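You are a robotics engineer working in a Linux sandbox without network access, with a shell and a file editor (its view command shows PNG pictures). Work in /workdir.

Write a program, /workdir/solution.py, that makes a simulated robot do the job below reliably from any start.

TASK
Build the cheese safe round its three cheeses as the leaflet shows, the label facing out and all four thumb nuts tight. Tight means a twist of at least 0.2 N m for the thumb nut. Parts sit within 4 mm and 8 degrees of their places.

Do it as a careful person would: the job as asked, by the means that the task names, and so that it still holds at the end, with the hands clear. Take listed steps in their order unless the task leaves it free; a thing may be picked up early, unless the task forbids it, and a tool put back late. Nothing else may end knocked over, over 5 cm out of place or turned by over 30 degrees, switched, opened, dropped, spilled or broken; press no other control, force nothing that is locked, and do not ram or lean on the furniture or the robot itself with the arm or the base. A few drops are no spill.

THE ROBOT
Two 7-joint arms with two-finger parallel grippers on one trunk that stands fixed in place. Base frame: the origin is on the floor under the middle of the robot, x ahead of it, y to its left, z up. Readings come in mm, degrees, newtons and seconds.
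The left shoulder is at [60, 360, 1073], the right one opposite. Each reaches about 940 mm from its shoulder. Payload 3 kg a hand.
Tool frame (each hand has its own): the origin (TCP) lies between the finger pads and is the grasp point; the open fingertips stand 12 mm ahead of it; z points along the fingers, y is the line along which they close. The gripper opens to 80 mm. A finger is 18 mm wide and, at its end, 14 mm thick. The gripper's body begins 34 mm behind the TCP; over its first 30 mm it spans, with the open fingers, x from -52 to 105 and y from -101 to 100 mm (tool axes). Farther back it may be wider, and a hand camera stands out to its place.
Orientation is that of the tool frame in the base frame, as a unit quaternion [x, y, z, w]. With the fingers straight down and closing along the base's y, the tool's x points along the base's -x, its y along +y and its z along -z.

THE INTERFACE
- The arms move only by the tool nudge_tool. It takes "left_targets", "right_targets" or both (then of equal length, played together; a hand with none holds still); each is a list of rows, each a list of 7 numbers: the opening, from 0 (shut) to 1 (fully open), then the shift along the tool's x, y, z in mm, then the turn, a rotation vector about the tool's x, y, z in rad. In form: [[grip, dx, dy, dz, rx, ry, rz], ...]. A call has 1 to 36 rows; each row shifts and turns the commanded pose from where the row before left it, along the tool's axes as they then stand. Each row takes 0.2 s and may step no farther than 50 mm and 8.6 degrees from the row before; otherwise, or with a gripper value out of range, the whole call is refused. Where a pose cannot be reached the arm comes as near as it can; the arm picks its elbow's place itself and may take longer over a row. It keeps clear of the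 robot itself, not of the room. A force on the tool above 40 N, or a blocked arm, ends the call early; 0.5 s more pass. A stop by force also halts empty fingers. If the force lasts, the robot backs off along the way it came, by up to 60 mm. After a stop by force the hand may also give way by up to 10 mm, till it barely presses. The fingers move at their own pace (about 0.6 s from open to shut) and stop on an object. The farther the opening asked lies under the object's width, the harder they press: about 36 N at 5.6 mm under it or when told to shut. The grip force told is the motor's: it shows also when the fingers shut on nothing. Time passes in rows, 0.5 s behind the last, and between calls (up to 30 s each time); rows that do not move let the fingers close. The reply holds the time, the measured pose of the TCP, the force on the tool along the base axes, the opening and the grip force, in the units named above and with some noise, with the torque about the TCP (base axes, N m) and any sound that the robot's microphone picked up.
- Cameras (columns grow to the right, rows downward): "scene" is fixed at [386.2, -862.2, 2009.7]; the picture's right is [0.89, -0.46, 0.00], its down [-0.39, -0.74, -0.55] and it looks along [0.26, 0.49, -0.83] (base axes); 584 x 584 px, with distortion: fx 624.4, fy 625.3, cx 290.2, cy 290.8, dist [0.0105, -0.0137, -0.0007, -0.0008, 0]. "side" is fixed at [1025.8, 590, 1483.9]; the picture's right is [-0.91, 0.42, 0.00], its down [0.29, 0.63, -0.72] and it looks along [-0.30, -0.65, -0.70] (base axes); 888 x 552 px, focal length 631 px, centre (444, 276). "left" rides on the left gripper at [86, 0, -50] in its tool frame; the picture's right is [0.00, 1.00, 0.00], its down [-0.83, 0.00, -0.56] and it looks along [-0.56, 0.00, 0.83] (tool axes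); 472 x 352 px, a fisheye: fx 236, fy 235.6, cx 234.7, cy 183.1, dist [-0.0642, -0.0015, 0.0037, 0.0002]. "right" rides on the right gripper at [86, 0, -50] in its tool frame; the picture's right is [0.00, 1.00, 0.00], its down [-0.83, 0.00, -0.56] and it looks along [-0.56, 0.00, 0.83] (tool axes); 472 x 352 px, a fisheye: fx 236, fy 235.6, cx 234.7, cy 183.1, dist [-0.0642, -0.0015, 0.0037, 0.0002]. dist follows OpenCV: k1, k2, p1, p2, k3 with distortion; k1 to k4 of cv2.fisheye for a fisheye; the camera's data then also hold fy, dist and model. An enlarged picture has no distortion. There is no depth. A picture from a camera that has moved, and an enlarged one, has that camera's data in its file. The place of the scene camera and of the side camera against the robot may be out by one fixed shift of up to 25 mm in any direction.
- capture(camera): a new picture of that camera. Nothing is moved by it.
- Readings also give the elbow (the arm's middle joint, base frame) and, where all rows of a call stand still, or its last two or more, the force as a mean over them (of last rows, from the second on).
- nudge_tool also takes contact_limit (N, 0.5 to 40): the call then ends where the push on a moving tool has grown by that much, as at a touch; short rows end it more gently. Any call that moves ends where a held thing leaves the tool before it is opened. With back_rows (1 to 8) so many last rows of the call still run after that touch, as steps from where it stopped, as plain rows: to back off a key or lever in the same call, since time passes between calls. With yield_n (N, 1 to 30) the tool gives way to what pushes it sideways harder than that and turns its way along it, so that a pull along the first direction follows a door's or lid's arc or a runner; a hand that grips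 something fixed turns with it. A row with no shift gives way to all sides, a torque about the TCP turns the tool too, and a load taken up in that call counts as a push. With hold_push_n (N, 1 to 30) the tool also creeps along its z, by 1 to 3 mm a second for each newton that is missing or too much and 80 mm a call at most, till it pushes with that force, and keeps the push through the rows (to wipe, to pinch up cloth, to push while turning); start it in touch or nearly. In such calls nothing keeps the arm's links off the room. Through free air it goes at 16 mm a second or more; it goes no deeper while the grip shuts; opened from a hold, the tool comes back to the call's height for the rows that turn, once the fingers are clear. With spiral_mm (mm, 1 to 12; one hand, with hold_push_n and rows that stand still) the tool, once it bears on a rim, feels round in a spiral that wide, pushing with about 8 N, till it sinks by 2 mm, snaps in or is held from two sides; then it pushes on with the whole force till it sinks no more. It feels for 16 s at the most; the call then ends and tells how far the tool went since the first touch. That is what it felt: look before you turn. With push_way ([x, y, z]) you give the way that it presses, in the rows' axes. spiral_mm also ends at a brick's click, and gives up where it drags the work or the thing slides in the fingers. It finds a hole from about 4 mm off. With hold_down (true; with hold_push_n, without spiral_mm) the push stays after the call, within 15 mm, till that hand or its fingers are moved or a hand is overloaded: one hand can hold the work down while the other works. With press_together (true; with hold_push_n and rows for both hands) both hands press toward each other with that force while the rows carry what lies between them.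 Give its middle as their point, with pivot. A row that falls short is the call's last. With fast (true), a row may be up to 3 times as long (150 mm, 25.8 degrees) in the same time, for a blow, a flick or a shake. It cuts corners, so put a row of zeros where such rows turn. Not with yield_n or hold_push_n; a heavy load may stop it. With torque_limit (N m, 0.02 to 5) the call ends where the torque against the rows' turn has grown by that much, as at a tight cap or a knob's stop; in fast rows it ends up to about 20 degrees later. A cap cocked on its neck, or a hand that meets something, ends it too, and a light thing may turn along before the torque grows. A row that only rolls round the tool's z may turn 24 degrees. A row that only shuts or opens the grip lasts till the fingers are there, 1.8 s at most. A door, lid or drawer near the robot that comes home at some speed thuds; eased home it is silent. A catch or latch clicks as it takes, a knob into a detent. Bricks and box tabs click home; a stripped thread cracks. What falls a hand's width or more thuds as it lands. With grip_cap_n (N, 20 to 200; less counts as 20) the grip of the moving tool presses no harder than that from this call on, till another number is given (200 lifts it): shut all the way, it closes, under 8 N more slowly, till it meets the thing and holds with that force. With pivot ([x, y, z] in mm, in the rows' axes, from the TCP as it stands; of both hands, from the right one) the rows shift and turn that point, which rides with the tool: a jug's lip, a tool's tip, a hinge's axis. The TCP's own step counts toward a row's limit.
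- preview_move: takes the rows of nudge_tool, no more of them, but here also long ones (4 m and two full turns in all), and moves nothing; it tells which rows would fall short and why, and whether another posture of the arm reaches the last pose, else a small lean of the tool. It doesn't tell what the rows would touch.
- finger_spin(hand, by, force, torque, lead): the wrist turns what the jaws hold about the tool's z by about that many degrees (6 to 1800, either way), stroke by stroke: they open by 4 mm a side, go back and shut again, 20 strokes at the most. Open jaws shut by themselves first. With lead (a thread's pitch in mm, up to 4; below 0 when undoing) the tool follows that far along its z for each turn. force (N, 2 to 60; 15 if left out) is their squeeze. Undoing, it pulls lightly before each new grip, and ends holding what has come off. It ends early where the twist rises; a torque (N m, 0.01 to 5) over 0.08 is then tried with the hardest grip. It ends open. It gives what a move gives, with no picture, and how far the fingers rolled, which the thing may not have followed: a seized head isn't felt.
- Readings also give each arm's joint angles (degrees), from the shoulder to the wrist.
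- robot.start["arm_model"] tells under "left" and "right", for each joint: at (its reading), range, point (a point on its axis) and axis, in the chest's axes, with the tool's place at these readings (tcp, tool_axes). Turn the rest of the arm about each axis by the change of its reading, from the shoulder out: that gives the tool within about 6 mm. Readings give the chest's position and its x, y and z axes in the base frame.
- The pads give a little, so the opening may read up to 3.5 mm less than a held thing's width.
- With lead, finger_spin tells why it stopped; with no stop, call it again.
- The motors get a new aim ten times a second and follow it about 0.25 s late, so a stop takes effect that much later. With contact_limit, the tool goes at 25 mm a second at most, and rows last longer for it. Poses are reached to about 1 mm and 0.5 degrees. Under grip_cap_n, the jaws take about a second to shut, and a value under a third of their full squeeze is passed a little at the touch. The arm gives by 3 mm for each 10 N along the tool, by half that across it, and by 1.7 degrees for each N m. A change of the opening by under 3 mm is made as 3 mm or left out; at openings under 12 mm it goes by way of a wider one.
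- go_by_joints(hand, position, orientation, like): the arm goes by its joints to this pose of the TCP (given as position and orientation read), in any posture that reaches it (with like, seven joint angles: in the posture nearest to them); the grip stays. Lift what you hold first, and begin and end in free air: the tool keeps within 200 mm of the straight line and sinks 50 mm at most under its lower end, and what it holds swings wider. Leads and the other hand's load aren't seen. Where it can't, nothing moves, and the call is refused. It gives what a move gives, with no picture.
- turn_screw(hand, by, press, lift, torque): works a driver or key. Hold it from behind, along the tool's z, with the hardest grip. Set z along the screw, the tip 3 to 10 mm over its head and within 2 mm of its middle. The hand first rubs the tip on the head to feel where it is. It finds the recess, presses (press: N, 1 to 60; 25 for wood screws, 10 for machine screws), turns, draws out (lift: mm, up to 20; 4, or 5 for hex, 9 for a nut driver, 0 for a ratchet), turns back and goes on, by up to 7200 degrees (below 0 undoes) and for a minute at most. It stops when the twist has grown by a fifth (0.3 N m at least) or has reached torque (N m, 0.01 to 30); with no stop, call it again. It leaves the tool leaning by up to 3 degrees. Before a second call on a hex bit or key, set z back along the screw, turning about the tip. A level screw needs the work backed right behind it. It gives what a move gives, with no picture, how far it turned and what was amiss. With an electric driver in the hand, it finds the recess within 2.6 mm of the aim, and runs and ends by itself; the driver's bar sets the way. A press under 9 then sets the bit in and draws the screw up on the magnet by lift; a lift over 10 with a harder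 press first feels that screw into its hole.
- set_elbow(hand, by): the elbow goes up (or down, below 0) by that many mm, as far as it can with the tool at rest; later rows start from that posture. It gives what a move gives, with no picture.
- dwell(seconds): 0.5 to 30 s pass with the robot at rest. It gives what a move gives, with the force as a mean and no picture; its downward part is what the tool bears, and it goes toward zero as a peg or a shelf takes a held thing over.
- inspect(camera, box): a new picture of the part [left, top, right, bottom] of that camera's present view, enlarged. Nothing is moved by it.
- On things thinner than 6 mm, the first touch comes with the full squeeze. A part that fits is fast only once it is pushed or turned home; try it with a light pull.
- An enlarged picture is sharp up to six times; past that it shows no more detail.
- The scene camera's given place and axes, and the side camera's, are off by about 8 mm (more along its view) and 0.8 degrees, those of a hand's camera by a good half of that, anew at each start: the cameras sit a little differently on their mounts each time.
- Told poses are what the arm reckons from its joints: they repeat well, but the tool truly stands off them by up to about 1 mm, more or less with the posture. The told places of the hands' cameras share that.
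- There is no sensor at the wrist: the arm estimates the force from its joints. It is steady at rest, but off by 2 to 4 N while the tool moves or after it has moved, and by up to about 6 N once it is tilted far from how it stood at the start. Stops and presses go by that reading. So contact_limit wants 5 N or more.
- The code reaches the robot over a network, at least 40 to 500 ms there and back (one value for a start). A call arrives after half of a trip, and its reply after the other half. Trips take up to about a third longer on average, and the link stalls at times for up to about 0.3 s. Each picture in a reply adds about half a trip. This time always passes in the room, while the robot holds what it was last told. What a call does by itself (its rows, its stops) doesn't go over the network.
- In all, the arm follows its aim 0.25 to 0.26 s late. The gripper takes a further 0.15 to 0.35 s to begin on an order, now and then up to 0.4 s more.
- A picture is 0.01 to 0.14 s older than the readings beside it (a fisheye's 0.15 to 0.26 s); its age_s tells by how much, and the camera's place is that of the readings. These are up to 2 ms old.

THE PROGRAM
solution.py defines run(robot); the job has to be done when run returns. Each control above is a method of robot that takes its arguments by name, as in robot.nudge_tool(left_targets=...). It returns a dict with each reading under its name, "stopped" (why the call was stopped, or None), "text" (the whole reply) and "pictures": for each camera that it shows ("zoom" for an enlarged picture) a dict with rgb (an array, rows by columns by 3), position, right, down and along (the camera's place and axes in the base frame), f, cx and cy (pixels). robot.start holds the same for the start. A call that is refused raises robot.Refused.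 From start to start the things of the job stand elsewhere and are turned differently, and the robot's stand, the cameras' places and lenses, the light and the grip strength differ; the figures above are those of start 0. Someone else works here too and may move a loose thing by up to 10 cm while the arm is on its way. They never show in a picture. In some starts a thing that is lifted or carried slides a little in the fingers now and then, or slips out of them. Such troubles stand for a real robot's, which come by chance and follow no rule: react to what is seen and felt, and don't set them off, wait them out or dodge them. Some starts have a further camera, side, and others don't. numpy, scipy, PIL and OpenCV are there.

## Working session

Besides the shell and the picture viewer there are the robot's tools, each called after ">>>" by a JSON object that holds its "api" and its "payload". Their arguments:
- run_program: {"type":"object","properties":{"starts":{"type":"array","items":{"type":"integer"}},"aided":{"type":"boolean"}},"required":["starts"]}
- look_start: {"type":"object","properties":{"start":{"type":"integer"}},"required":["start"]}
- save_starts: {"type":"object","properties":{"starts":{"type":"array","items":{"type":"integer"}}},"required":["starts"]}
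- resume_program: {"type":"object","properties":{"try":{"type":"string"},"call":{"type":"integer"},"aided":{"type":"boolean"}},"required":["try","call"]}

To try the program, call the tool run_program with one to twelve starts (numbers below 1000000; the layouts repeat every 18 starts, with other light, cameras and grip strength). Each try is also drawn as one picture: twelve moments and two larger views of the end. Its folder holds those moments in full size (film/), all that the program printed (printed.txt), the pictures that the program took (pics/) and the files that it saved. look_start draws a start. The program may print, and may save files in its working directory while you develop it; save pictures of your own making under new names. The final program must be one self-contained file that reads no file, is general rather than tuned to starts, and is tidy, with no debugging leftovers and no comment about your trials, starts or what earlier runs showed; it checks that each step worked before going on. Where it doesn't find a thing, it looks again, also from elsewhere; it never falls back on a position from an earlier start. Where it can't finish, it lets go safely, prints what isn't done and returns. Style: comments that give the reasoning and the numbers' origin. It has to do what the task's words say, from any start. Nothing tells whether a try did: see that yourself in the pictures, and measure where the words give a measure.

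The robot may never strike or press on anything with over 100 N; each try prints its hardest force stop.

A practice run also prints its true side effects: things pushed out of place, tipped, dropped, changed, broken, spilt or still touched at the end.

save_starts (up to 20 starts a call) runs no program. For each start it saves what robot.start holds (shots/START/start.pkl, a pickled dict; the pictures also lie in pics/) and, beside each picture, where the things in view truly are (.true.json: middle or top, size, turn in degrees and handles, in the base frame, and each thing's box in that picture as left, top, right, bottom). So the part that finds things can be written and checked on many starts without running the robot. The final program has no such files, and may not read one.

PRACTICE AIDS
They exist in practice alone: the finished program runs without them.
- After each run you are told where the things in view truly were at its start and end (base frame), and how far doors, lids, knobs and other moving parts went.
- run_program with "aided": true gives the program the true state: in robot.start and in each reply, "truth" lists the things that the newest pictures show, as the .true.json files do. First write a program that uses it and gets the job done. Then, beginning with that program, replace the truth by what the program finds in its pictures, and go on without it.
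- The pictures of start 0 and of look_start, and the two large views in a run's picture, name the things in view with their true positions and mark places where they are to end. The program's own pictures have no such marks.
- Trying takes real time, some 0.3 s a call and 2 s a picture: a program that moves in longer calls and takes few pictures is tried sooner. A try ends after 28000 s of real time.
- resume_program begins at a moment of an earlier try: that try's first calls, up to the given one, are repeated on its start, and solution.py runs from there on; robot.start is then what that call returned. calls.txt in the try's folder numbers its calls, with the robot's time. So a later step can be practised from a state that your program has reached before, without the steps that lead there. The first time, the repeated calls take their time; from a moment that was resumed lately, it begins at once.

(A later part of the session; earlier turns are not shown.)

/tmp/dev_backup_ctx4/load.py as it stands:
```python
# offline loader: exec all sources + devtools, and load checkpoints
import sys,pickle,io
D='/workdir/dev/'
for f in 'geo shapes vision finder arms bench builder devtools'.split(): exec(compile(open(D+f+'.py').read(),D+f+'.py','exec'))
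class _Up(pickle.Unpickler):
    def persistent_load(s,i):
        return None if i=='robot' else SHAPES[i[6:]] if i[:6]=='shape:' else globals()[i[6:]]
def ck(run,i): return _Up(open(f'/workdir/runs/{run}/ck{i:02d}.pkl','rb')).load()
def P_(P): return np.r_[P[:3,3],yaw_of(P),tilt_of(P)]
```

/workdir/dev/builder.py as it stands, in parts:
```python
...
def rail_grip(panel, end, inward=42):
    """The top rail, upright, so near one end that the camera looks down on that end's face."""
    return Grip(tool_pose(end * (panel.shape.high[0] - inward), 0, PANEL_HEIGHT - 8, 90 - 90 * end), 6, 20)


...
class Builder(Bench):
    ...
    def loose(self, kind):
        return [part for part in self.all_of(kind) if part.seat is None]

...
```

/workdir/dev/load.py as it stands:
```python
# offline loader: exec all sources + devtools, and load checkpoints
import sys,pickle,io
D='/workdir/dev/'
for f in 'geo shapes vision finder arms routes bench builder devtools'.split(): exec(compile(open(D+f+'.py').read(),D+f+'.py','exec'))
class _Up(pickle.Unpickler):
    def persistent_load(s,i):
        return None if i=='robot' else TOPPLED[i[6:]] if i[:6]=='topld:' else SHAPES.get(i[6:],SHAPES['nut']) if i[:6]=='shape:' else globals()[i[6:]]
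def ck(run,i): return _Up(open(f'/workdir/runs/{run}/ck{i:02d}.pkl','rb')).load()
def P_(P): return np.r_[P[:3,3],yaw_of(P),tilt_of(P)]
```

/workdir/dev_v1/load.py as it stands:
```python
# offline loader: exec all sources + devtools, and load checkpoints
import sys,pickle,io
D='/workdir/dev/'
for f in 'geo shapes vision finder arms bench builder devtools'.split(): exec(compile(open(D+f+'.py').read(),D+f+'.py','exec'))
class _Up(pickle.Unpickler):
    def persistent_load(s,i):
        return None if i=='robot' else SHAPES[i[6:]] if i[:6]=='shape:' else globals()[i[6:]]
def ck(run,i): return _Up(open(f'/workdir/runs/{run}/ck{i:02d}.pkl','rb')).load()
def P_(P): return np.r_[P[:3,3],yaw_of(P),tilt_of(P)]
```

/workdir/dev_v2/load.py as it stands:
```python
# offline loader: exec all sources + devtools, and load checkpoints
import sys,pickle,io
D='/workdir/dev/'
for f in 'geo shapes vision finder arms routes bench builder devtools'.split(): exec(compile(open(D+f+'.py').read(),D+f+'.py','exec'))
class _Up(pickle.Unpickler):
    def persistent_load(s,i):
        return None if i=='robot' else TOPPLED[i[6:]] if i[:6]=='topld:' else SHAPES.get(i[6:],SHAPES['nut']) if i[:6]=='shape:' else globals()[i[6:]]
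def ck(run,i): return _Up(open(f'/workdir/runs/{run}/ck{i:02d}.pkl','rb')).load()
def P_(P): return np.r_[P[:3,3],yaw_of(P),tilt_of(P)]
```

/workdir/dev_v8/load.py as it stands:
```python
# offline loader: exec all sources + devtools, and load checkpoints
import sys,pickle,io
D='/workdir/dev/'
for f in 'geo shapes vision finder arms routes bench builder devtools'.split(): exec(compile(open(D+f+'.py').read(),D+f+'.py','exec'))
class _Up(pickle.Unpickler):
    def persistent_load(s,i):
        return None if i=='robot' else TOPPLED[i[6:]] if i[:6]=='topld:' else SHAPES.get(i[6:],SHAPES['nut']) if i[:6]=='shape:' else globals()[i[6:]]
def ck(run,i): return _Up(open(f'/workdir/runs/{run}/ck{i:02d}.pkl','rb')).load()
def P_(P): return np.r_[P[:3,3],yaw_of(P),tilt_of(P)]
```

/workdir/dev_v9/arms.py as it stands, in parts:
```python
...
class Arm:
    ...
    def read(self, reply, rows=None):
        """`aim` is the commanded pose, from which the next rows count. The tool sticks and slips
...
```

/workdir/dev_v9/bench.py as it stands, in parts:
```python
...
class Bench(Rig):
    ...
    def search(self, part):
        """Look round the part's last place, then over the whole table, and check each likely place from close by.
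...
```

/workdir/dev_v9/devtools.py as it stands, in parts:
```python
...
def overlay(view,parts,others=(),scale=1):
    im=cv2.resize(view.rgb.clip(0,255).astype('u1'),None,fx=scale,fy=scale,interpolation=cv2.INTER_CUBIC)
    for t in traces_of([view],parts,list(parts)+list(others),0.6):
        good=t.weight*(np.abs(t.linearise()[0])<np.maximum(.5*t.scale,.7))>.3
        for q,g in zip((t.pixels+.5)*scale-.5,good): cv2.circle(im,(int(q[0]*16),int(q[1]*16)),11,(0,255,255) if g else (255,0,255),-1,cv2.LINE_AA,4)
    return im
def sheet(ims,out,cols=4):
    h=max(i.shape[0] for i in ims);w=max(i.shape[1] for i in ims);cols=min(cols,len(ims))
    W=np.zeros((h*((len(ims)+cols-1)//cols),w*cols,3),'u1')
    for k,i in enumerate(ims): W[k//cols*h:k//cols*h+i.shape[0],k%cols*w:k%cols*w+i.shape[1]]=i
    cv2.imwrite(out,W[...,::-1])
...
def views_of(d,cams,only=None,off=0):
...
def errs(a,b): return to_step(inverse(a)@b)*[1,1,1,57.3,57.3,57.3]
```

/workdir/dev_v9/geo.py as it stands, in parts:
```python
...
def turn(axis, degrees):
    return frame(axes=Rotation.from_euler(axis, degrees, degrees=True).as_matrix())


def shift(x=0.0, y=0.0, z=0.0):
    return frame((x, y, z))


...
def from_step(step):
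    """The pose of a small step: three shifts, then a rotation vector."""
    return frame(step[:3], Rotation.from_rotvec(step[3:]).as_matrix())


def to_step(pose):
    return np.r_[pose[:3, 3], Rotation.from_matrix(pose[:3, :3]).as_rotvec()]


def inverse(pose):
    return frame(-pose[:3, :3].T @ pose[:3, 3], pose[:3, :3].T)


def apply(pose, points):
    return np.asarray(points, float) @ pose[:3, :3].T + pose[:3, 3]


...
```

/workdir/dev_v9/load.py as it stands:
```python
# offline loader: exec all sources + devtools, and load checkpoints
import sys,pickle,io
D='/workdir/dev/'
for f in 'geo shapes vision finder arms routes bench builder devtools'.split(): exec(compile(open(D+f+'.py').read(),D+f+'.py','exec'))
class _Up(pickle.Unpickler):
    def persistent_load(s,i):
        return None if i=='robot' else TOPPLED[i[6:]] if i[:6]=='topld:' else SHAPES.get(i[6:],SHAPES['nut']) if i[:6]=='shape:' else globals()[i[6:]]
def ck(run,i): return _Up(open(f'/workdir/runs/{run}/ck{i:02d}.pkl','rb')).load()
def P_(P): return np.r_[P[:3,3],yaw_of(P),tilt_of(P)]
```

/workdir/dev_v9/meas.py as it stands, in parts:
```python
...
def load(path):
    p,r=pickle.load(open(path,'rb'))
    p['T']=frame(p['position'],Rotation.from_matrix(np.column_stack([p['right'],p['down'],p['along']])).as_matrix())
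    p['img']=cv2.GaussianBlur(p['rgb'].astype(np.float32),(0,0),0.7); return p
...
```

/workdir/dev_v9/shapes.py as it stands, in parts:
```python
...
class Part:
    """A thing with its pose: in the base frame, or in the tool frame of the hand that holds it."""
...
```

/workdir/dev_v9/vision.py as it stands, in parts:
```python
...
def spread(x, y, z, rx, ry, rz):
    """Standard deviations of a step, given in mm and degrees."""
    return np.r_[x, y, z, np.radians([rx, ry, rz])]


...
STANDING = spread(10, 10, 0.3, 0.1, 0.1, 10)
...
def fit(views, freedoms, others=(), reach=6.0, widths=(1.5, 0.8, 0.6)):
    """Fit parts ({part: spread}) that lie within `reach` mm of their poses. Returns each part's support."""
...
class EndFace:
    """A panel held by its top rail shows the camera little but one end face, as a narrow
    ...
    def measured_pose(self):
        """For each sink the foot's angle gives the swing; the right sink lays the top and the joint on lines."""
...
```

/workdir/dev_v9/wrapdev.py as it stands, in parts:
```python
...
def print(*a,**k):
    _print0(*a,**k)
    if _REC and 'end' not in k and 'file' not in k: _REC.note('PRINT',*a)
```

```bash
cd /workdir; cat > /tmp/p4.py <<'E'
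exec(open('/workdir/dev/load.py').read())
def mk(cls,d):
    o=cls.__new__(cls); o.__dict__.update(d); return o
data=[(r,n,k,p,mk(View,dict(v,camera=mk(Camera,v['camera'])))) for r,n,k,p,v in pickle.load(open('/tmp/held.pkl','rb'))]
def flat(p):
    s=to_step(p.pose@rail_grip(p,np.sign(p.pose[0,0])).pose)*(1,0,1,0,1,0)
    return from_step(s)@inverse(rail_grip(p,np.sign(p.pose[0,0])).pose)
Y=spread(0.01,0.7,0.01,0.01,0.01,0.01)
VAR={'a':(spread(0.01,0.7,0.01,0.8,0.01,0.5),(1.5,0.8,0.6)),'b':(spread(0.01,0.7,0.01,0.3,0.01,0.3),(1.0,0.8,0.6)),'c':(spread(0.01,0.7,0.01,0.15,0.01,0.15),(1.0,0.8,0.6)),'y':(Y,(0.8,0.6))}
last=None; res={k:{} for k in VAR}; sup={k:[] for k in VAR}
for r,n,k,pose,v in data:
    if r!=last: print(r)
    last=r; out=[]
    p=Part(k,pose,'right'); p.pose=flat(p)
    fit([v],{p:Y},reach=4); p0=EndFace(v,p).measured_pose()
    if p0 is None: print('none'); continue
    for name,(sig,w) in VAR.items():
        p.pose=p0
        s=fit([v],{p:sig},reach=0,widths=w)[p]; h=p.shape.high[0]*np.sign(p.pose[0,0])
        y=apply(p.pose,np.array([(h,0,0),(-h,0,0),(h,0,123)]))[:,1]
        out.append('%s %.2f [%5.2f %5.2f %5.2f]'%(name,s,*y)); res[name].setdefault(r,[]).append(y); sup[name].append(s)
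    if len(res['y'][r])<10 and r[-2:] in '71 75 79 81 82 84 86 88 92 94': print('  ',n,k[:5],' | '.join(out))
for name in VAR: print(name,np.sqrt(np.mean([np.var(v,0) for v in res[name].values()],0)), np.sqrt(np.mean([np.mean(np.square(v),0) for v in res[name].values()],0)),np.percentile(sup[name],[0,5,50]))
E
python3 /tmp/p4.py
```

```text
023_start71
   253 long  a 0.70 [ 0.76  1.41  0.12] | b 0.75 [ 0.63  0.56  0.19] | c 0.75 [ 0.52  0.41  0.22] | y 0.77 [ 0.25  0.25  0.25]
   266 long  a 0.79 [ 0.67  1.39  0.17] | b 0.76 [ 0.54  0.59  0.24] | c 0.83 [ 0.48  0.56  0.26] | y 0.86 [ 0.30  0.30  0.30]
   279 long  a 0.80 [ 0.60  0.78  0.23] | b 0.79 [ 0.62  0.77  0.24] | c 0.84 [ 0.51  0.60  0.28] | y 0.89 [ 0.33  0.33  0.32]
   294 long  a 0.73 [ 0.69  1.18  0.17] | b 0.77 [ 0.60  0.61  0.23] | c 0.78 [ 0.51  0.44  0.26] | y 0.81 [ 0.30  0.29  0.29]
   306 long  a 0.77 [ 0.70  1.24  0.19] | b 0.74 [ 0.59  0.82  0.24] | c 0.80 [ 0.51  0.58  0.28] | y 0.86 [ 0.33  0.32  0.32]
   345 short a 0.96 [ 0.46  1.53  0.13] | b 0.96 [ 0.48  1.46  0.14] | c 0.94 [ 0.51  1.21  0.18] | y 0.83 [ 0.28  0.29  0.28]
   384 short a 0.92 [ 0.44  1.28  0.03] | b 0.92 [ 0.45  1.25  0.04] | c 0.90 [ 0.49  1.07  0.09] | y 0.75 [ 0.17  0.17  0.17]
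   423 label a 0.82 [ 0.52  1.16 -0.00] | b 0.83 [ 0.40  0.32  0.17] | c 0.87 [ 0.37  0.35  0.16] | y 0.87 [ 0.21  0.21  0.20]
   436 label a 0.86 [ 0.37  0.52  0.08] | b 0.82 [ 0.32  0.36  0.14] | c 0.88 [ 0.33  0.42  0.13] | y 0.88 [ 0.20  0.20  0.20]
023_start72
023_start74
023_start75
   302 long  a 0.90 [-0.95 -0.63 -0.84] | b 0.89 [-0.95 -0.68 -0.83] | c 0.90 [-0.93 -0.70 -0.84] | y 0.84 [-0.85 -0.84 -0.85]
   494 short a 0.85 [-0.78  0.01 -0.96] | b 0.85 [-0.97 -1.13 -0.83] | c 0.84 [-0.94 -1.05 -0.85] | y 0.83 [-0.89 -0.89 -0.89]
   535 short a 0.74 [-0.91 -0.17 -0.92] | b 0.81 [-1.04 -0.98 -0.83] | c 0.80 [-0.99 -0.93 -0.84] | y 0.80 [-0.88 -0.87 -0.87]
   574 label a 0.76 [-0.24  0.78 -0.96] | b 0.76 [-0.31  0.56 -0.91] | c 0.75 [-0.42  0.20 -0.82] | y 0.88 [-0.73 -0.72 -0.73]
023_start76
023_start77
023_start78
023_start79
   285 long  a 0.88 [ 0.51  0.16  0.46] | b 0.88 [ 0.51  0.19  0.46] | c 0.89 [ 0.48  0.23  0.46] | y 0.82 [ 0.45  0.44  0.44]
   325 short a 0.82 [-0.09 -0.76  0.35] | b 0.82 [-0.02 -0.63  0.31] | c 0.85 [ 0.10 -0.26  0.25] | y 0.84 [ 0.20  0.20  0.20]
   367 short a 0.82 [-0.02 -0.60  0.38] | b 0.81 [ 0.03 -0.46  0.35] | c 0.84 [ 0.15 -0.14  0.28] | y 0.86 [ 0.24  0.24  0.24]
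   406 label a 0.88 [ 0.13 -0.68  0.52] | b 0.92 [ 0.21 -0.46  0.48] | c 0.90 [ 0.29 -0.13  0.40] | y 0.92 [ 0.30  0.30  0.30]
023_start80
023_start81
   258 long  a 0.91 [-0.80 -0.67 -1.01] | b 0.91 [-0.80 -0.67 -1.01] | c 0.91 [-0.82 -0.68 -1.00] | y 0.92 [-0.77 -0.77 -0.77]
   300 short a 0.59 [-0.75 -0.36 -0.75] | b 0.59 [-0.73 -0.39 -0.75] | c 0.59 [-0.69 -0.48 -0.74] | y 0.59 [-0.61 -0.61 -0.62]
   315 short a 0.83 [-0.85 -0.91 -1.20] | b 0.82 [-0.87 -0.91 -1.20] | c 0.82 [-0.93 -0.91 -1.17] | y 0.81 [-1.03 -1.02 -1.03]
   355 short a 0.60 [-0.81 -0.53 -0.61] | b 0.58 [-0.79 -0.55 -0.65] | c 0.59 [-0.75 -0.60 -0.67] | y 0.60 [-0.67 -0.66 -0.67]
   396 label a 0.94 [-0.97 -0.65 -1.25] | b 0.94 [-0.97 -0.66 -1.25] | c 0.94 [-0.97 -0.70 -1.22] | y 0.93 [-1.10 -1.09 -1.10]
023_start82
   396 long  a 0.94 [-0.34 -0.15 -0.58] | b 0.96 [-0.36 -0.23 -0.56] | c 0.94 [-0.46 -0.44 -0.53] | y 0.94 [-0.51 -0.51 -0.51]
   435 short a 0.90 [-0.69 -0.60 -0.69] | b 0.90 [-0.70 -0.65 -0.69] | c 0.90 [-0.70 -0.67 -0.68] | y 0.91 [-0.69 -0.69 -0.69]
   446 short a 0.93 [-0.61 -0.93 -0.68] | b 0.93 [-0.61 -0.87 -0.69] | c 0.93 [-0.62 -0.77 -0.70] | y 0.91 [-0.68 -0.69 -0.69]
   457 short a 0.89 [-0.54 -0.87 -0.67] | b 0.89 [-0.54 -0.81 -0.68] | c 0.90 [-0.56 -0.72 -0.69] | y 0.87 [-0.66 -0.66 -0.67]
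   468 short a 0.92 [-0.52 -0.84 -0.67] | b 0.92 [-0.52 -0.79 -0.68] | c 0.93 [-0.55 -0.71 -0.69] | y 0.91 [-0.65 -0.65 -0.66]
   479 short a 0.93 [-0.54 -0.87 -0.68] | b 0.93 [-0.55 -0.81 -0.68] | c 0.94 [-0.57 -0.72 -0.69] | y 0.91 [-0.67 -0.67 -0.67]
   490 short a 0.89 [-0.53 -0.89 -0.69] | b 0.89 [-0.54 -0.84 -0.70] | c 0.90 [-0.56 -0.75 -0.71] | y 0.89 [-0.66 -0.67 -0.67]
   501 short a 0.90 [-0.63 -1.05 -0.68] | b 0.91 [-0.62 -0.94 -0.70] | c 0.91 [-0.63 -0.79 -0.71] | y 0.89 [-0.70 -0.70 -0.70]
   512 short a 0.90 [-0.57 -0.94 -0.70] | b 0.90 [-0.57 -0.86 -0.71] | c 0.91 [-0.59 -0.73 -0.72] | y 0.90 [-0.69 -0.69 -0.69]
024_start83
024_start84
   356 long  a 0.74 [ 0.51 -0.22  0.68] | b 0.75 [ 0.54 -0.15  0.66] | c 0.76 [ 0.56  0.00  0.61] | y 0.66 [ 0.58  0.57  0.58]
   395 short a 0.85 [ 0.60 -0.16  0.52] | b 0.86 [ 0.61 -0.11  0.51] | c 0.86 [ 0.61  0.03  0.46] | y 0.74 [ 0.52  0.52  0.52]
   469 short a 0.83 [ 0.40 -0.01  0.57] | b 0.82 [ 0.41  0.04  0.56] | c 0.83 [ 0.45  0.19  0.51] | y 0.82 [ 0.44  0.43  0.44]
   510 label a 0.85 [ 0.48 -0.73  0.79] | b 0.87 [ 0.50 -0.64  0.76] | c 0.88 [ 0.55 -0.24  0.64] | y 0.83 [ 0.54  0.53  0.54]
024_start85
024_start86
   270 long  a 0.89 [ 0.77 -0.05  0.51] | b 0.86 [ 0.79  0.18  0.48] | c 0.87 [ 0.74  0.78  0.51] | y 0.89 [ 0.61  0.61  0.60]
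   311 short a 0.87 [ 0.93  1.44  0.23] | b 0.86 [ 0.94  1.38  0.26] | c 0.68 [ 0.44  0.73  0.33] | y 0.68 [ 0.38  0.38  0.38]
   351 short a 0.91 [ 0.87  1.23  0.12] | b 0.91 [ 0.86  1.17  0.14] | c 0.92 [ 0.81  1.04  0.19] | y 0.76 [ 0.28  0.28  0.28]
   390 label a 0.87 [ 0.70  0.60  0.35] | b 0.89 [ 0.67  0.50  0.37] | c 0.89 [ 0.63  0.45  0.39] | y 0.90 [ 0.45  0.45  0.45]
024_start87
024_start88
   239 long  a 0.92 [ 1.00  0.56  0.68] | b 0.92 [ 0.94  0.40  0.71] | c 0.93 [ 0.92  0.61  0.71] | y 0.93 [ 0.78  0.78  0.78]
   252 long  a 0.93 [ 0.74  0.20  0.77] | b 0.93 [ 0.76  0.40  0.75] | c 0.93 [ 0.79  0.64  0.73] | y 0.93 [ 0.75  0.74  0.75]
   267 long  a 0.90 [ 0.95  0.38  0.69] | b 0.92 [ 0.83  0.17  0.72] | c 0.92 [ 0.82  0.45  0.70] | y 0.89 [ 0.72  0.72  0.72]
   280 long  a 0.93 [ 0.74  0.03  0.72] | b 0.95 [ 0.72  0.12  0.71] | c 0.94 [ 0.70  0.35  0.68] | y 0.93 [ 0.68  0.68  0.68]
   293 long  a 0.91 [ 0.97  0.37  0.69] | b 0.89 [ 0.93  0.40  0.70] | c 0.89 [ 0.86  0.65  0.70] | y 0.87 [ 0.71  0.71  0.71]
   306 long  a 0.91 [ 0.84  0.48  0.68] | b 0.91 [ 0.80  0.43  0.69] | c 0.90 [ 0.77  0.58  0.68] | y 0.89 [ 0.70  0.70  0.70]
   319 long  a 0.92 [ 0.85  0.52  0.69] | b 0.92 [ 0.80  0.49  0.70] | c 0.92 [ 0.78  0.57  0.70] | y 0.91 [ 0.73  0.72  0.72]
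   332 long  a 0.92 [ 0.89  0.51  0.71] | b 0.91 [ 0.87  0.64  0.71] | c 0.90 [ 0.84  0.78  0.72] | y 0.91 [ 0.75  0.75  0.75]
   345 long  a 0.91 [ 0.86  0.30  0.70] | b 0.92 [ 0.83  0.42  0.70] | c 0.90 [ 0.79  0.59  0.70] | y 0.90 [ 0.71  0.71  0.71]
024_start89
024_start91
024_start92
   507 long  a 0.85 [-0.04 -1.46 -0.25] | b 0.84 [-0.11 -1.39 -0.26] | c 0.81 [-0.28 -1.20 -0.33] | y 0.72 [-0.64 -0.65 -0.63]
024_start93
024_start94
   218 long  a 0.85 [-0.96  0.54 -1.19] | b 0.85 [-0.95  0.52 -1.18] | c 0.85 [-0.88  0.31 -1.12] | y 0.67 [-0.97 -0.97 -0.98]
   259 short a 0.93 [-1.06  0.23 -1.04] | b 0.93 [-1.01  0.17 -1.06] | c 0.89 [-0.76 -0.11 -0.86] | y 0.64 [-0.40 -0.39 -0.40]
   299 short a 0.91 [-1.08  0.39 -1.02] | b 0.92 [-0.66  0.14 -0.65] | c 0.72 [-0.43 -0.15 -0.34] | y 0.69 [-0.30 -0.30 -0.30]
   338 label a 0.91 [-1.19  0.42 -1.20] | b 0.91 [-1.18  0.39 -1.19] | c 0.91 [-1.12  0.16 -1.14] | y 0.79 [-0.74 -0.73 -0.73]
   349 label a 0.92 [-1.11  0.46 -1.19] | b 0.92 [-1.10  0.43 -1.19] | c 0.92 [-1.05  0.23 -1.15] | y 0.66 [-1.11 -1.11 -1.12]
a [0.15 0.31 0.1 ] [0.54 0.65 0.54] [0.59 0.74 0.91]
b [0.15 0.28 0.1 ] [0.53 0.59 0.53] [0.58 0.75 0.91]
c [0.13 0.18 0.11] [0.51 0.51 0.51] [0.59 0.75 0.91]
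y [0.1 0.1 0.1] [0.49 0.49 0.49] [0.59 0.66 0.91]
```

```bash
cd /workdir; cat > /tmp/p5.py <<'E'
import re,glob,os,numpy as np
rows=[]
for d in sorted(glob.glob('/workdir/runs/02[0-4]_*')):
    L=open(d+'/log.txt').read().splitlines()
    for i,l in enumerate(L):
        if re.search(r'===== 1[2-5]',l):
            for m in L[i+1:]:
                q=re.match(r'\[(\d+) \d+\] +fit (\w+) panel +sup (\S+) d \[(.*?)\] at \[(.*?)\]',m)
                if q: rows.append((os.path.basename(d),int(q[1]),q[2],float(q[3]),np.array(q[4].split(),float))); break
                if '=====' in m: break
print(len(rows))
for k in('long','short','labelled'):
    R=[r for r in rows if r[2]==k]; print(k,np.percentile([r[3] for r in R],[0,5,10,25,50,90]).round(2),np.percentile([abs(r[4][0]) for r in R],[50,90,100]),np.percentile([abs(r[4][1]) for r in R],[50,90,100]))
for r in rows:
    if r[3]<0.68: print(r)
E
python3 /tmp/p5.py; cat dev/arms.py | sed -n 1,220p
```

```text
218
long [0.62 0.72 0.75 0.79 0.86 0.92] [4.68 5.84 8.29] [1.41  3.776 5.26 ]
short [0.18 0.64 0.72 0.78 0.82 0.88] [3.68  4.852 7.78 ] [1.02  2.576 4.9  ]
labelled [0.3  0.8  0.84 0.87 0.9  0.96] [4.16 5.62 8.62] [1.33 4.4  4.89]
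('020_start51', 257, 'short', 0.3, array([-7.78, -4.9 ,  0.02,  0.  , -0.  ,  1.8 ]))
('022_start62', 569, 'short', 0.62, array([-4.62, -0.89, -0.07, -0.02,  0.06,  0.36]))
('022_start64', 440, 'short', 0.18, array([ 2.62, -0.69,  0.07,  0.  ,  0.02,  0.09]))
('022_start68', 279, 'short', 0.67, array([ 3.42,  0.14, -0.11, -0.01, -0.04, -0.  ]))
('022_start68', 319, 'short', 0.67, array([ 3.45,  0.38, -0.09,  0.03, -0.05, -0.04]))
('024_start91', 257, 'long', 0.62, array([-4.34,  4.35, -0.04,  0.  ,  0.01, -2.97]))
('024_start91', 296, 'short', 0.33, array([-2.62,  4.64,  0.02, -0.01, -0.  , -0.87]))
('024_start91', 579, 'short', 0.27, array([-4.21,  2.12, -0.02,  0.  ,  0.  ,  1.68]))
('024_start91', 676, 'labelled', 0.3, array([-1.93,  1.33,  0.06, -0.  , -0.01,  0.57]))
('024_start92', 529, 'short', 0.46, array([-7.3 , -3.58, -0.14,  0.01,  0.03,  2.8 ]))


# ----------------------------------------------------------------------------
# The arms
# ----------------------------------------------------------------------------

class Mishap(Exception):
    """Something did not go as planned; the step looks again and starts over."""


def tool_pose(x, y, z, yaw, tilt=0.0, lean=0.0):
    """Fingers down with the camera's side heading to `yaw`, then tilted about
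    the tool's y and leaned about its x. These six numbers are a 'stance'."""
    return placed(x, y, z, yaw) @ turn("x", 180) @ turn("y", tilt) @ turn("x", lean)


class Arm:
    def __init__(self, name, start):
        self.name, self.side = name, 1 if name == "left" else -1
        self.shoulder = np.array([60.0, 360.0 * self.side, 1073.0])
        # Out of the other arm's way, and 600 mm from the shoulder: at about 520 the upper arm stands upright,
        # where the first and third joints lose their hold on each other.
        self.rest = tool_pose(640, 470, 1020, 180) if name == "left" else tool_pose(630, -540, 1020, 180)
        self.held = self.grip = None
        self.bound_for, self.misses = self.rest, []     # its latest goal, and those after which something went wrong
        self.opening = 80.0         # as asked; `width` is as measured
        self.read(start)
        self.camera = Camera(name, start["pictures"][name], self.pose)

    def read(self, reply, rows=None):
        """`aim` is the commanded pose, from which the next rows count. The tool sticks and slips
        about it by 0.4 mm at random, so after rows that ran through, a reading corrects it only in part."""
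        axes = Rotation.from_quat(reply[self.name + "_orientation"]).as_matrix()
        self.pose = frame(reply[self.name + "_position"], axes)
        self.width = reply[self.name + "_gripper_width"]
        self.squeeze = reply[self.name + "_grip_force"]
        self.force = np.array(reply[self.name + "_contact_force"])
        self.moment = np.array(reply[self.name + "_moment"])
        self.joints = reply[self.name + "_joint angles"]
        if rows is None:
            self.aim = self.pose
        else:
            for row in rows:
                self.aim = self.aim @ from_step(np.array(row[1:]))
            self.aim = between(self.aim, self.pose, 0.6 if np.abs(self.force).max() < 4 else 0.0)

    @property
    def span(self):
        """How far apart the fingers are, or are about to be."""
        return self.grip.width if self.held else self.opening

    def pinches(self, grip):
        """Is something of the grip's width between the fingers? The pads give by up to 3.5 mm."""
        return grip.width - 4.5 < self.width < grip.width + 2.5 and self.squeeze > 2

    def easy_yaw(self, place):
        """The middle of the 310 degrees that the wrist can turn through there."""
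        x, y = np.moveaxis(np.asarray(place)[..., :2] - self.shoulder[:2], -1, 0)
        return 180 + np.degrees(np.arctan2(y, x)) - 45 * self.side

    def twist(self, pose):
        return wrap(yaw_of(pose) - self.easy_yaw(pose[:3, 3]))

    def stance(self, pose):
        _, pitch, roll = Rotation.from_matrix(pose[:3, :3]).as_euler("ZYX", degrees=True)
        return np.r_[pose[:3, 3], self.easy_yaw(pose[:3, 3]) + self.twist(pose), -pitch, wrap(roll - 180)]

    def spare_reach(self, places, fingers=-UP):
        """From the arm model: the wrist's middle lies 207 mm behind the TCP and
        88 mm aside, and stays within 719 mm of the shoulder."""
        wrist = places - 207 * fingers - self.shoulder
        return 719 - np.hypot((wrist * fingers).sum(-1), np.linalg.norm(np.cross(wrist, fingers), axis=-1) - 88)

    def reaches(self, pose, spare=8.0):
        return self.spare_reach(pose[:3, 3], pose[:3, 2]) >= spare and abs(self.twist(pose)) < 145

    def forearm(self, places, fingers):
        """Points within 50 mm of which the wrist and the forearm lie, as low as
        a stretched arm has them. The wrist's motor stands out sideways by 130 mm."""
        flange = places - 207 * fingers
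        side = unit(np.cross(fingers, self.shoulder - flange))
        wrist = flange + 88 * np.cross(side, fingers)
        back = unit(self.shoulder - wrist)
        return np.array([wrist + along * back + aside * side for along in (0, 70) for aside in (-80, 0, 80)])

    def bend(self, places, fingers):
        """By how many degrees the fingers stay steeper than the forearm, with the elbow upright; a turn to the side
        counts for a third. In line with the forearm, the wrist flips over. From the arm model: the upper arm is
        327 long, the forearm 393, and its axis dips 12 degrees more than its chord."""
        outward = unit((places - self.shoulder) * (1, 1, 0))
        ahead, aside = (fingers * outward).sum(-1), np.cross(fingers, outward)[..., 2]
        span = np.clip(719 - self.spare_reach(places, fingers), 300, 719)
        drop = self.shoulder[2] - places[..., 2] + 207 * fingers[..., 2] + 88 * ahead
        dip = np.arcsin(drop / span) + np.arccos((span ** 2 + 393 ** 2 - 327 ** 2) / (2 * 393 * span)) + np.radians(12)
        return np.degrees(-ahead * np.sin(dip) - fingers[..., 2] * np.cos(dip) + np.abs(aside) / 3)

    def want_of_bend(self, pose):
        return max(25 - self.bend(pose[:3, 3], pose[:3, 2]), 0)

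    def misses_at(self, pose):
        return sum(distance < 25 and angle < 20 for distance, angle in (gap(pose, miss) for miss in self.misses))

    def is_at_ease(self, pose):
        """Neither nearly stretched nor near the upright."""
        return self.reaches(pose, 15) and np.linalg.norm((pose[:3, 3] - self.shoulder)[:2]) > 575

    def within_reach(self, pose, spare=4.0):
        """The pose, drawn level towards the shoulder as far as need be."""
        inward = (self.shoulder - pose[:3, 3]) * (1, 1, 0)
        poses = (frame(share * inward) @ pose for share in np.arange(0, 0.6, 0.004))
        return next((p for p in poses if self.spare_reach(p[:3, 3], p[:3, 2]) >= spare), pose)

    def climb(self, pose, height):
        """Poses from this one up to a height, straight up as far as the arm is long enough."""
        rise = max(height - pose[2, 3], 0)
        return [pose] + [self.within_reach(shift(z=z) @ pose) for z in np.linspace(0, rise, int(rise / 44 + 1.99))[1:]]

    def route(self, poses, step, degrees=8.0):
        """Poses through the given ones, no more than a step apart. With a tilted hand, yaw and lean add up."""
        route, stance = [poses[0]], self.stance(poses[0])
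        for pose in poses[1:]:
            way = self.stance(pose) - stance
            angle = np.hypot(abs(way[3]) + abs(way[5]), way[4])
            count = int(np.ceil(max(np.linalg.norm(way[:3]) / step, angle / degrees, 1e-6)))
            route += [tool_pose(*(stance + way * (i + 1) / count)) for i in range(count)]
            stance = stance + way
        return route

    def rows(self, poses, step, degrees=8.0):
        return self.rows_along(self.route([self.aim, *poses], step, degrees))

    def rows_along(self, route):
        return [[self.opening / 80, *map(float, to_step(inverse(a) @ b))] for a, b in zip(route, route[1:])]

    def still(self, count):
        return [[self.opening / 80] + [0.0] * 6] * count

    def roll(self, degrees, step=23.9):
        """Rows that only roll about the fingers, clockwise from above; they may be 24 degrees long."""
        count = max(1, int(np.ceil(abs(degrees) / step)))
        return [[self.opening / 80] + [0.0] * 5 + [float(np.radians(degrees / count))]] * count


class Rig:
    """Moves and pictures; keeps the arms' readings up to date."""

    def __init__(self, robot):
        self.robot = robot
        self.left, self.right = self.arms = Arm("left", robot.start), Arm("right", robot.start)
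        self.has_knocked = False

    def play(self, rows, **options):
        """Play {arm: rows} together. Returns why they were stopped, if they were."""
        count = max(map(len, rows.values()))
        for first in range(0, count, 36):
            now = {arm: (own + arm.still(count - len(own)))[first:first + 36] for arm, own in rows.items()}
            try:
                reply = self.robot.nudge_tool(**{arm.name + "_targets": own for arm, own in now.items()}, **options)
            except self.robot.Refused as refusal:
                raise Mishap(f"a move was refused ({refusal})") from refusal
            stopped = reply["stopped"] or next((key for key in reply if "out of reach" in key), None)
            for arm, own in now.items():
                arm.read(reply, None if stopped else own)
            if stopped:
                self.has_knocked |= "passed its limit" in stopped or "blocked" in stopped
                return stopped
        return None

    def move(self, routes, step=45.0, settle=0):
        """Move {arm: poses} through free air, a load at 150 mm/s at most, and rest for `settle` rows."""
        stopped = self.play({arm: arm.rows(poses, min(step, 30) if arm.held else step) + arm.still(settle)
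                             for arm, poses in routes.items()})
        if stopped:
            raise Mishap(stopped)
        for arm, poses in routes.items():
            if arm.held and not arm.pinches(arm.grip):
                raise Mishap(f"the {arm.held.kind} has left the fingers")
            distance, angle = gap(arm.pose, poses[-1])
            if distance > 6 or angle > 3:
                raise Mishap(f"the {arm.name} arm ended {distance:.0f} mm and {angle:.0f} degrees off its aim")

    def can_follow(self, arm, poses):
        route = arm.route([arm.aim, *poses], 45)
        route = [route[i] for i in np.linspace(0, len(route) - 1, min(len(route), 36)).astype(int)]
        reply = self.robot.preview_move(**{arm.name + "_targets": arm.rows_along(route)})
        return arm.name + " hand would fall short" not in reply

    def go_by_joints(self, arm, goals, posture):
        """To the first of these poses that the robot doesn't refuse."""
        for goal in goals:
            with suppress(self.robot.Refused):
                return arm.read(self.robot.go_by_joints(
                    hand=arm.name, position=goal[:3, 3].tolist(), like=posture,
                    orientation=Rotation.from_matrix(goal[:3, :3]).as_quat().tolist()))
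        print(f"The {arm.name} arm keeps its posture.")

    def picture(self, arm):
        picture = self.robot.capture(camera=arm.name)["pictures"][arm.name]
        return View(picture, arm.camera, arm.width)

    def enlarged(self, arm, points, margin=6.0):
        """An enlarged picture round these points and `margin` mm more, or None if they are out of view."""
        lens = arm.camera.lens
        seen = apply(inverse(arm.pose @ arm.camera.mount), points)
        seen = seen[seen[:, 2] > np.cos(np.radians(52)) * np.linalg.norm(seen, axis=1)]
        if not len(seen):
            return None
        pixels = to_pixels(lens, seen)
        border = margin * lens["f"] / np.linalg.norm(seen, axis=1)[:, None]
        low, high = (pixels - border).min(0), (pixels + border).max(0)
        # Six times is the most that shows more detail: a box of 472 / 6 pixels.
        half = np.maximum((high - low) / 2, 39)
        size = np.array([472, 352])
        box = np.r_[np.maximum((low + high) / 2 - half, 0), np.minimum((low + high) / 2 + half, size)]
        if (box[2:] - box[:2]).min() < 20:
            return None
        picture = self.robot.inspect(camera=arm.name, box=[int(b) for b in box])["pictures"]["zoom"]
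        return View(picture, arm.camera, arm.width)
```

```bash
cd /workdir; cat > /tmp/p6.py <<'E'
exec(open('/workdir/dev/load.py').read())
import re,os
out=[]
for d in sorted(glob.glob('/workdir/runs/02[34]_*')):
    run=os.path.basename(d); L=open(d+'/log.txt').read().splitlines(); items=[]
    for i,l in enumerate(L):
        s=re.search(r'===== (1[2-5])',l)
        if s:
            for m in L[i+1:]:
                q=re.match(r'\[(\d+) \d+\] +fit (\w+ panel) +sup (\S+) d \[(.*?)\] at \[(.*?)\]',m)
                if q: items.append((int(s[1]),int(q[1]),q[2],np.array(q[5].split(),float))); break
                if '=====' in m: break
    if not items: continue
    b=ck(run,12); V=views_of(d,{a.name:a.camera for a in b.arms},{i[1] for i in items})
    for st,n,k,at in items:
        b=ck(run,st); p=min(b.loose(k),key=lambda p:np.linalg.norm(p.place-at[:3])); v=V[n]
        out.append((run,n,b.parts.index(p),[(q.kind,q.pose) for q in b.parts],dict(v.__dict__,camera=v.camera.__dict__)))
pickle.dump(out,open('/tmp/stand.pkl','wb')); print(len(out))
E
python3 /tmp/p6.py
cat > /tmp/p7.py <<'E'
exec(open('/workdir/dev/load.py').read())
def mk(cls,d):
    o=cls.__new__(cls); o.__dict__.update(d); return o
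rng=np.random.default_rng(0)
for run,n,i,parts,v in pickle.load(open('/tmp/stand.pkl','rb')):
    v=mk(View,dict(v,camera=mk(Camera,v['camera']))); parts=[Part(*q) for q in parts]; p=parts[i]; p0=p.pose; out=[]; t=time.time()
    for y in(0,-7,7,-14,14,-21,21):
        p.pose=p0@shift(y=y); s=fit([v],{p:STANDING},parts)[p]; out.append((s,errs(p0,p.pose)))
    best=max(out,key=lambda o:o[0]); false=[s for s,e in out if abs(e[1]-best[1][1])>2]
    print(run,n,p.kind[:5],'first %.2f'%out[0][0],out[0][1][[0,1,5]],'best %.2f'%best[0],best[1][[0,1,5]],'false %.2f'%max(false),'%.1fs'%(time.time()-t),'<<<' if abs(out[0][1][1]-best[1][1])>1 or abs(out[0][1][0]-best[1][0])>2 else '')
E
python3 /tmp/p7.py
```

```text
84
023_start71 233 long  first 0.90 [ 1.71  0.32 -0.61] best 0.90 [ 1.71  0.32 -0.61] false 0.84 0.3s 
023_start71 326 short first 0.80 [-0.61 -0.41 -0.18] best 0.80 [-0.61 -0.41 -0.18] false 0.64 0.3s 
023_start71 365 short first 0.83 [-0.23 -0.65 -0.06] best 0.83 [-0.23 -0.65 -0.06] false 0.78 0.2s 
023_start71 404 label first 0.92 [-4.15 -0.11 -0.27] best 0.92 [-4.15 -0.11 -0.27] false 0.64 0.3s 
023_start72 266 long  first 0.74 [ 6.08 -0.75 -0.96] best 0.75 [ 5.99 -3.91 -3.11] false 0.74 0.2s <<<
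023_start72 305 short first 0.86 [ 4.49 -0.28 -0.43] best 0.86 [ 4.49 -0.28 -0.43] false 0.77 0.2s 
023_start72 346 short first 0.85 [ 3.86 -0.1  -0.03] best 0.85 [ 3.86 -0.1  -0.03] false 0.61 0.2s 
023_start72 386 label first 0.94 [ 4.23 -2.24 -1.16] best 0.94 [ 4.23 -2.24 -1.16] false 0.80 0.2s 
023_start74 234 long  first 0.80 [-3.97 -4.25  1.42] best 0.80 [-3.97 -4.25  1.42] false 0.77 0.3s 
023_start74 274 short first 0.78 [-3.65 -2.15  0.09] best 0.79 [-3.64 -1.4  -0.62] false 0.60 0.2s 
023_start74 313 short first 0.74 [-3.5  -2.2  -0.09] best 0.74 [-3.5  -2.2  -0.09] false 0.60 0.2s 
023_start74 353 label first 0.97 [-3.29 -2.22  0.32] best 0.97 [-3.29 -2.22  0.32] false 0.72 0.3s 
023_start75 282 long  first 0.80 [5.53 1.   0.92] best 0.80 [5.53 1.   0.92] false 0.55 0.2s 
023_start75 324 short first 0.87 [ 4.98 -0.16  0.23] best 0.87 [ 4.98 -0.16  0.23] false 0.84 0.2s 
023_start75 516 short first 0.80 [-2.02 -0.    0.67] best 0.80 [-2.02 -0.    0.67] false 0.74 0.2s 
023_start75 555 label first 0.92 [5.64 1.68 1.33] best 0.94 [ 4.52 -2.66 -1.51] false 0.92 0.2s <<<
023_start76 210 long  first 0.78 [ 5.61 -1.11  0.13] best 0.82 [-4.49 -5.46 -3.  ] false 0.78 0.2s <<<
023_start76 251 short first 0.81 [ 4.33 -0.07  0.73] best 0.81 [ 4.33 -0.07  0.73] false 0.78 0.2s 
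023_start76 290 short first 0.85 [4.44 0.34 0.43] best 0.85 [4.44 0.34 0.43] false 0.66 0.2s 
023_start76 330 label first 0.90 [6.17 1.86 0.96] best 0.90 [6.17 1.86 0.96] false 0.60 0.2s 
023_start77 321 long  first 0.83 [ 4.85 -3.31 -1.56] best 0.83 [3.72 1.58 1.49] false 0.83 0.2s <<<
023_start77 362 short first 0.79 [ 3.67 -1.39 -0.54] best 0.81 [ 3.75 -0.8  -0.01] false 0.76 0.2s 
023_start77 402 short first 0.82 [ 3.56 -0.86 -0.51] best 0.82 [ 3.56 -0.86 -0.51] false 0.64 0.3s 
023_start77 442 label first 0.91 [ 5.19 -1.55 -0.87] best 0.91 [ 5.19 -1.55 -0.87] false 0.61 0.2s 
023_start78 230 long  first 0.96 [4.43 2.95 1.27] best 0.96 [4.42 2.99 1.29] false 0.57 0.3s 
023_start78 272 short first 0.84 [ 3.84  1.26 -0.38] best 0.85 [ 3.84  1.26 -0.38] false 0.54 0.3s 
023_start78 312 short first 0.90 [3.72 1.33 0.12] best 0.90 [3.72 1.33 0.12] false 0.73 0.2s 
023_start78 354 label first 0.93 [ 4.25 -0.03 -1.12] best 0.93 [ 4.25 -0.03 -1.12] false 0.59 0.2s 
023_start79 266 long  first 0.94 [5.56 3.68 1.86] best 0.94 [5.56 3.68 1.86] false 0.72 0.2s 
023_start79 305 short first 0.94 [4.43 2.45 0.46] best 0.94 [4.43 2.45 0.46] false 0.47 0.2s 
023_start79 347 short first 0.93 [4.82 1.69 0.35] best 0.93 [4.82 1.69 0.35] false 0.80 0.2s 
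023_start79 387 label first 0.90 [ 6.04 -0.12 -0.97] best 0.90 [ 6.04 -0.12 -0.97] false 0.54 0.2s 
023_start80 227 long  first 0.89 [-5.63 -3.65  1.69] best 0.89 [-5.63 -3.65  1.69] false 0.73 0.2s 
023_start80 266 short first 0.87 [ 1.46 -1.3   0.1 ] best 0.87 [ 1.46 -1.3   0.1 ] false 0.67 0.2s 
023_start80 306 short first 0.88 [ 2.44 -1.78  0.37] best 0.88 [ 2.44 -1.78  0.37] false 0.58 0.2s 
023_start80 345 label first 0.93 [-3.91 -0.14 -0.86] best 0.93 [-3.91 -0.14 -0.86] false 0.80 0.2s 
023_start81 239 long  first 0.84 [4.25 1.22 0.5 ] best 0.84 [4.25 1.22 0.5 ] false 0.77 0.2s 
023_start81 280 short first 0.86 [3.26 1.04 0.71] best 0.86 [3.27 1.04 0.71] false 0.78 0.2s 
023_start81 335 short first 0.85 [3.71 0.41 0.02] best 0.85 [3.71 0.41 0.02] false 0.48 0.3s 
023_start81 377 label first 0.91 [3.99 1.17 0.37] best 0.91 [3.99 1.17 0.37] false 0.57 0.2s 
023_start82 377 long  first 0.92 [ 5.48 -2.53 -0.76] best 0.92 [ 5.48 -2.53 -0.76] false 0.53 0.3s 
023_start82 416 short first 0.86 [-3.96 -1.7  -0.15] best 0.86 [-3.96 -1.7  -0.15] false 0.54 0.2s 
023_start82 558 short first 0.83 [-3.22 -3.   -1.14] best 0.83 [-3.22 -3.   -1.14] false 0.59 0.2s 
023_start82 598 label first 0.93 [ 3.4  -0.34  1.29] best 0.93 [ 3.4  -0.34  1.29] false 0.93 0.3s 
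024_start83 362 long  first 0.85 [ 2.7  -2.01  0.03] best 0.86 [ 3.18 -2.02  0.03] false 0.57 0.3s 
024_start83 404 short first 0.90 [ 1.17 -0.99  0.15] best 0.90 [ 1.17 -0.99  0.15] false 0.84 0.2s 
024_start83 583 short first 0.86 [-2.68 -0.8   0.31] best 0.86 [-2.68 -0.8   0.31] false 0.67 0.2s 
024_start83 623 label first 0.87 [-2.34 -0.44  0.34] best 0.87 [-2.34 -0.44  0.34] false 0.79 0.2s 
024_start84 304 long  first 0.87 [ 4.83 -2.   -1.15] best 0.87 [ 4.83 -2.   -1.15] false 0.74 0.2s 
024_start84 376 short first 0.88 [ 0.15 -1.19 -0.91] best 0.88 [ 0.15 -1.19 -0.91] false 0.73 0.3s 
024_start84 417 short first 0.87 [ 3.12 -0.97 -0.66] best 0.87 [ 3.12 -0.97 -0.66] false 0.76 0.3s 
024_start84 491 label first 0.93 [ 2.37 -1.73 -1.23] best 0.93 [ 2.37 -1.73 -1.23] false 0.93 0.2s 
024_start85 223 long  first 0.87 [ 4.54 -1.61 -0.87] best 0.87 [ 4.54 -1.61 -0.87] false 0.48 0.2s 
024_start85 264 short first 0.84 [-1.51 -0.59 -1.04] best 0.85 [-1.51 -0.57 -1.02] false 0.65 0.3s 
024_start85 304 short first 0.87 [-0.95 -0.49 -0.7 ] best 0.87 [-0.95 -0.49 -0.7 ] false 0.50 0.2s 
024_start85 345 label first 0.90 [ 3.47 -0.05 -0.05] best 0.97 [ 2.58 -0.04 -0.06] false 0.57 0.2s 
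024_start86 251 long  first 0.73 [ 4.36 -3.82 -1.83] best 0.73 [ 4.36 -3.82 -1.83] false 0.54 0.2s 
024_start86 292 short first 0.70 [ 2.73 -3.25 -0.81] best 0.70 [ 2.73 -3.25 -0.81] false 0.46 0.2s 
024_start86 331 short first 0.71 [ 2.21 -2.45 -0.86] best 0.71 [ 2.21 -2.45 -0.86] false 0.61 0.2s 
024_start86 371 label first 0.91 [ 1.65 -4.58 -1.89] best 0.91 [1.67 0.14 1.19] false 0.91 0.3s <<<
024_start87 368 long  first 0.91 [-4.32 -5.21  2.02] best 0.91 [-4.32 -5.21  2.02] false 0.78 0.2s 
024_start87 410 short first 0.87 [ 2.55 -2.66  0.45] best 0.87 [ 2.55 -2.66  0.45] false 0.61 0.2s 
024_start87 449 short first 0.96 [-4.27 -3.39  0.35] best 0.96 [-4.27 -3.39  0.35] false 0.55 0.2s 
024_start87 833 label first 0.94 [-4.08 -4.33  1.62] best 0.94 [-4.08 -4.33  1.62] false 0.75 0.2s 
024_start88 219 long  first 0.66 [-4.66  3.62 -2.5 ] best 0.66 [-4.66  3.62 -2.5 ] false 0.60 0.2s 
024_start89 280 long  first 0.77 [-3.4  -2.72  1.07] best 0.83 [ 4.32  2.87 -2.63] false 0.77 0.2s <<<
024_start89 407 short first 0.85 [-3.93 -1.74  0.39] best 0.88 [-3.91  0.64 -1.81] false 0.85 0.3s <<<
024_start89 448 short first 0.88 [-3.75 -2.1   0.54] best 0.88 [-3.75 -2.1   0.54] false 0.87 0.2s 
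024_start89 488 label first 0.93 [-3.89 -1.56  0.25] best 0.93 [-3.89 -1.56  0.25] false 0.64 0.2s 
024_start90 436 long  first 0.91 [5.45 0.92 0.58] best 0.91 [5.45 0.92 0.58] false 0.53 0.2s 
024_start91 257 long  first 0.68 [-5.3  -1.89  1.01] best 0.79 [ 4.62  2.35 -1.6 ] false 0.68 0.2s <<<
024_start91 296 short first 0.32 [-2.75  4.44 -0.82] best 0.35 [ 3.24 10.12 -5.62] false 0.32 0.2s <<<
024_start91 579 short first 0.29 [-4.38  1.29  2.25] best 0.40 [-4.24 10.29 -6.04] false 0.35 0.2s <<<
024_start91 676 label first 0.32 [-2.11  1.35  0.55] best 0.32 [-2.11  1.35  0.55] false 0.25 0.2s 
024_start92 291 long  first 0.83 [-3.4  -1.1   0.48] best 0.83 [-3.4  -1.1   0.48] false 0.64 0.2s 
024_start92 529 short first 0.44 [-7.34 -3.04  2.18] best 0.48 [-0.45 -6.6   5.25] false 0.46 0.2s <<<
024_start93 220 long  first 0.90 [ 5.2  -0.05 -0.25] best 0.90 [ 5.2  -0.05 -0.25] false 0.38 0.2s 
024_start93 262 short first 0.85 [ 4.37  0.06 -0.17] best 0.85 [3.   0.87 0.64] false 0.57 0.2s 
024_start93 319 short first 0.90 [ 4.25 -0.35 -0.01] best 0.90 [ 4.25 -0.35 -0.01] false 0.61 0.2s 
024_start93 374 label first 0.86 [ 6.05 -0.6   0.16] best 0.86 [ 6.05 -0.6   0.16] false 0.78 0.2s 
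024_start94 199 long  first 0.86 [ 5.56 -1.11  0.2 ] best 0.86 [ 5.56 -1.11  0.2 ] false 0.85 0.2s 
024_start94 240 short first 0.79 [ 3.95 -1.13  0.14] best 0.79 [ 3.95 -1.13  0.14] false 0.56 0.2s 
024_start94 279 short first 0.76 [ 4.49 -1.28  0.17] best 0.76 [ 4.49 -1.28  0.17] false 0.55 0.3s 
024_start94 319 label first 0.87 [ 4.08 -1.56 -0.07] best 0.87 [ 4.08 -1.56 -0.07] false 0.65 0.2s 
```

```bash
cd /workdir; cat > /tmp/p7.py <<'E'
exec(open('/workdir/dev/load.py').read())
def mk(cls,d):
    o=cls.__new__(cls); o.__dict__.update(d); return o
ims=[]
for run,n,i,parts,v in pickle.load(open('/tmp/stand.pkl','rb')):
    if run[-2:] not in('91','92','93','89','88'): continue
    v=mk(View,dict(v,camera=mk(Camera,v['camera']))); parts=[Part(*q) for q in parts]; p=parts[i]; p0=p.pose; out=[]; t=time.time()
    for lean in(0,-3,3,-6,6,-9,9,-12,12):
        p.pose=p0@turn('x',lean); s=fit([v],{p:spread(10,3,3,3,0.1,2)},parts)[p]; out.append((s,errs(p0,p.pose),p.pose))
    best=max(out,key=lambda o:o[0]); p.pose=best[2]
    print(run,n,p.kind[:5],'first %.2f'%out[0][0],out[0][1],'best %.2f'%best[0],best[1])
    if (run[-2:],n) in(('91',296),('92',529),('93',220),('91',257),('91',676),('93',262)): ims.append(overlay(v,[p],parts,1.05))
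sheet(ims,'/tmp/a.png',3)
E
python3 /tmp/p7.py
```

```text
024_start88 219 long  first 0.91 [-4.72  1.87 -0.02  0.5   0.04 -1.1 ] best 0.91 [-4.72  1.88 -0.05  0.52  0.02 -1.09]
024_start89 280 long  first 0.75 [ 3.86 -2.22  0.01  0.48 -0.    0.82] best 0.83 [ 4.16  2.25 -0.04  0.44 -0.05 -2.15]
024_start89 407 short first 0.83 [-4.06 -1.11 -0.3   0.26  0.03  0.16] best 0.84 [-4.05 -1.16 -0.33  0.19  0.02  0.14]
024_start89 448 short first 0.87 [-3.73 -1.1  -0.15  0.42  0.1   0.07] best 0.88 [-3.75 -1.07 -0.14  0.43  0.1   0.06]
024_start89 488 label first 0.81 [-2.89 -1.65 -0.22 -0.13 -0.    0.24] best 0.92 [-4.03 -1.63 -0.3  -0.13 -0.01  0.25]
024_start91 257 long  first 0.74 [-5.37  0.78 -0.61  0.67  0.01 -0.25] best 0.75 [-5.38  0.75 -0.64  0.69 -0.01 -0.22]
024_start91 296 short first 0.60 [-3.75  2.18 -1.11 -3.31  0.01 -0.18] best 0.60 [-3.75  2.18 -1.11 -3.31  0.01 -0.18]
024_start91 579 short first 0.60 [ 0.65  2.02  0.32 -2.07  0.    0.19] best 0.62 [-5.    1.87 -0.72 -2.33 -0.01  0.42]
024_start91 676 label first 0.71 [-1.96  1.64  0.25 -2.35  0.   -0.14] best 0.71 [-1.96  1.41  0.25 -2.34  0.    0.03]
024_start92 291 long  first 0.78 [ 0.41 -0.91 -0.25  0.22  0.    0.42] best 0.94 [-4.67  4.12  0.08  0.46 -0.06 -2.72]
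024_start92 529 short first 0.39 [-15.22  -2.01  -0.53   3.87  -0.    -0.  ] best 0.54 [-7.57 -5.49 -0.22  4.08  0.   -0.16]
024_start93 220 long  first 0.79 [-2.9   0.34  0.16  0.12  0.    0.28] best 0.92 [ 5.15 -0.17  0.32 -0.12 -0.   -0.24]
024_start93 262 short first 0.78 [ 4.44 -0.01 -0.24 -0.07 -0.04 -0.17] best 0.79 [ 4.45  0.04 -0.26 -0.04 -0.03 -0.18]
024_start93 319 short first 0.86 [ 4.42 -0.39 -0.35 -0.06 -0.03 -0.  ] best 0.86 [ 4.42 -0.39 -0.35 -0.06 -0.03 -0.  ]
024_start93 374 label first 0.79 [-3.18 -0.73  0.84  0.1   0.    0.31] best 0.87 [ 5.98 -0.55  0.2   0.05  0.    0.18]
```

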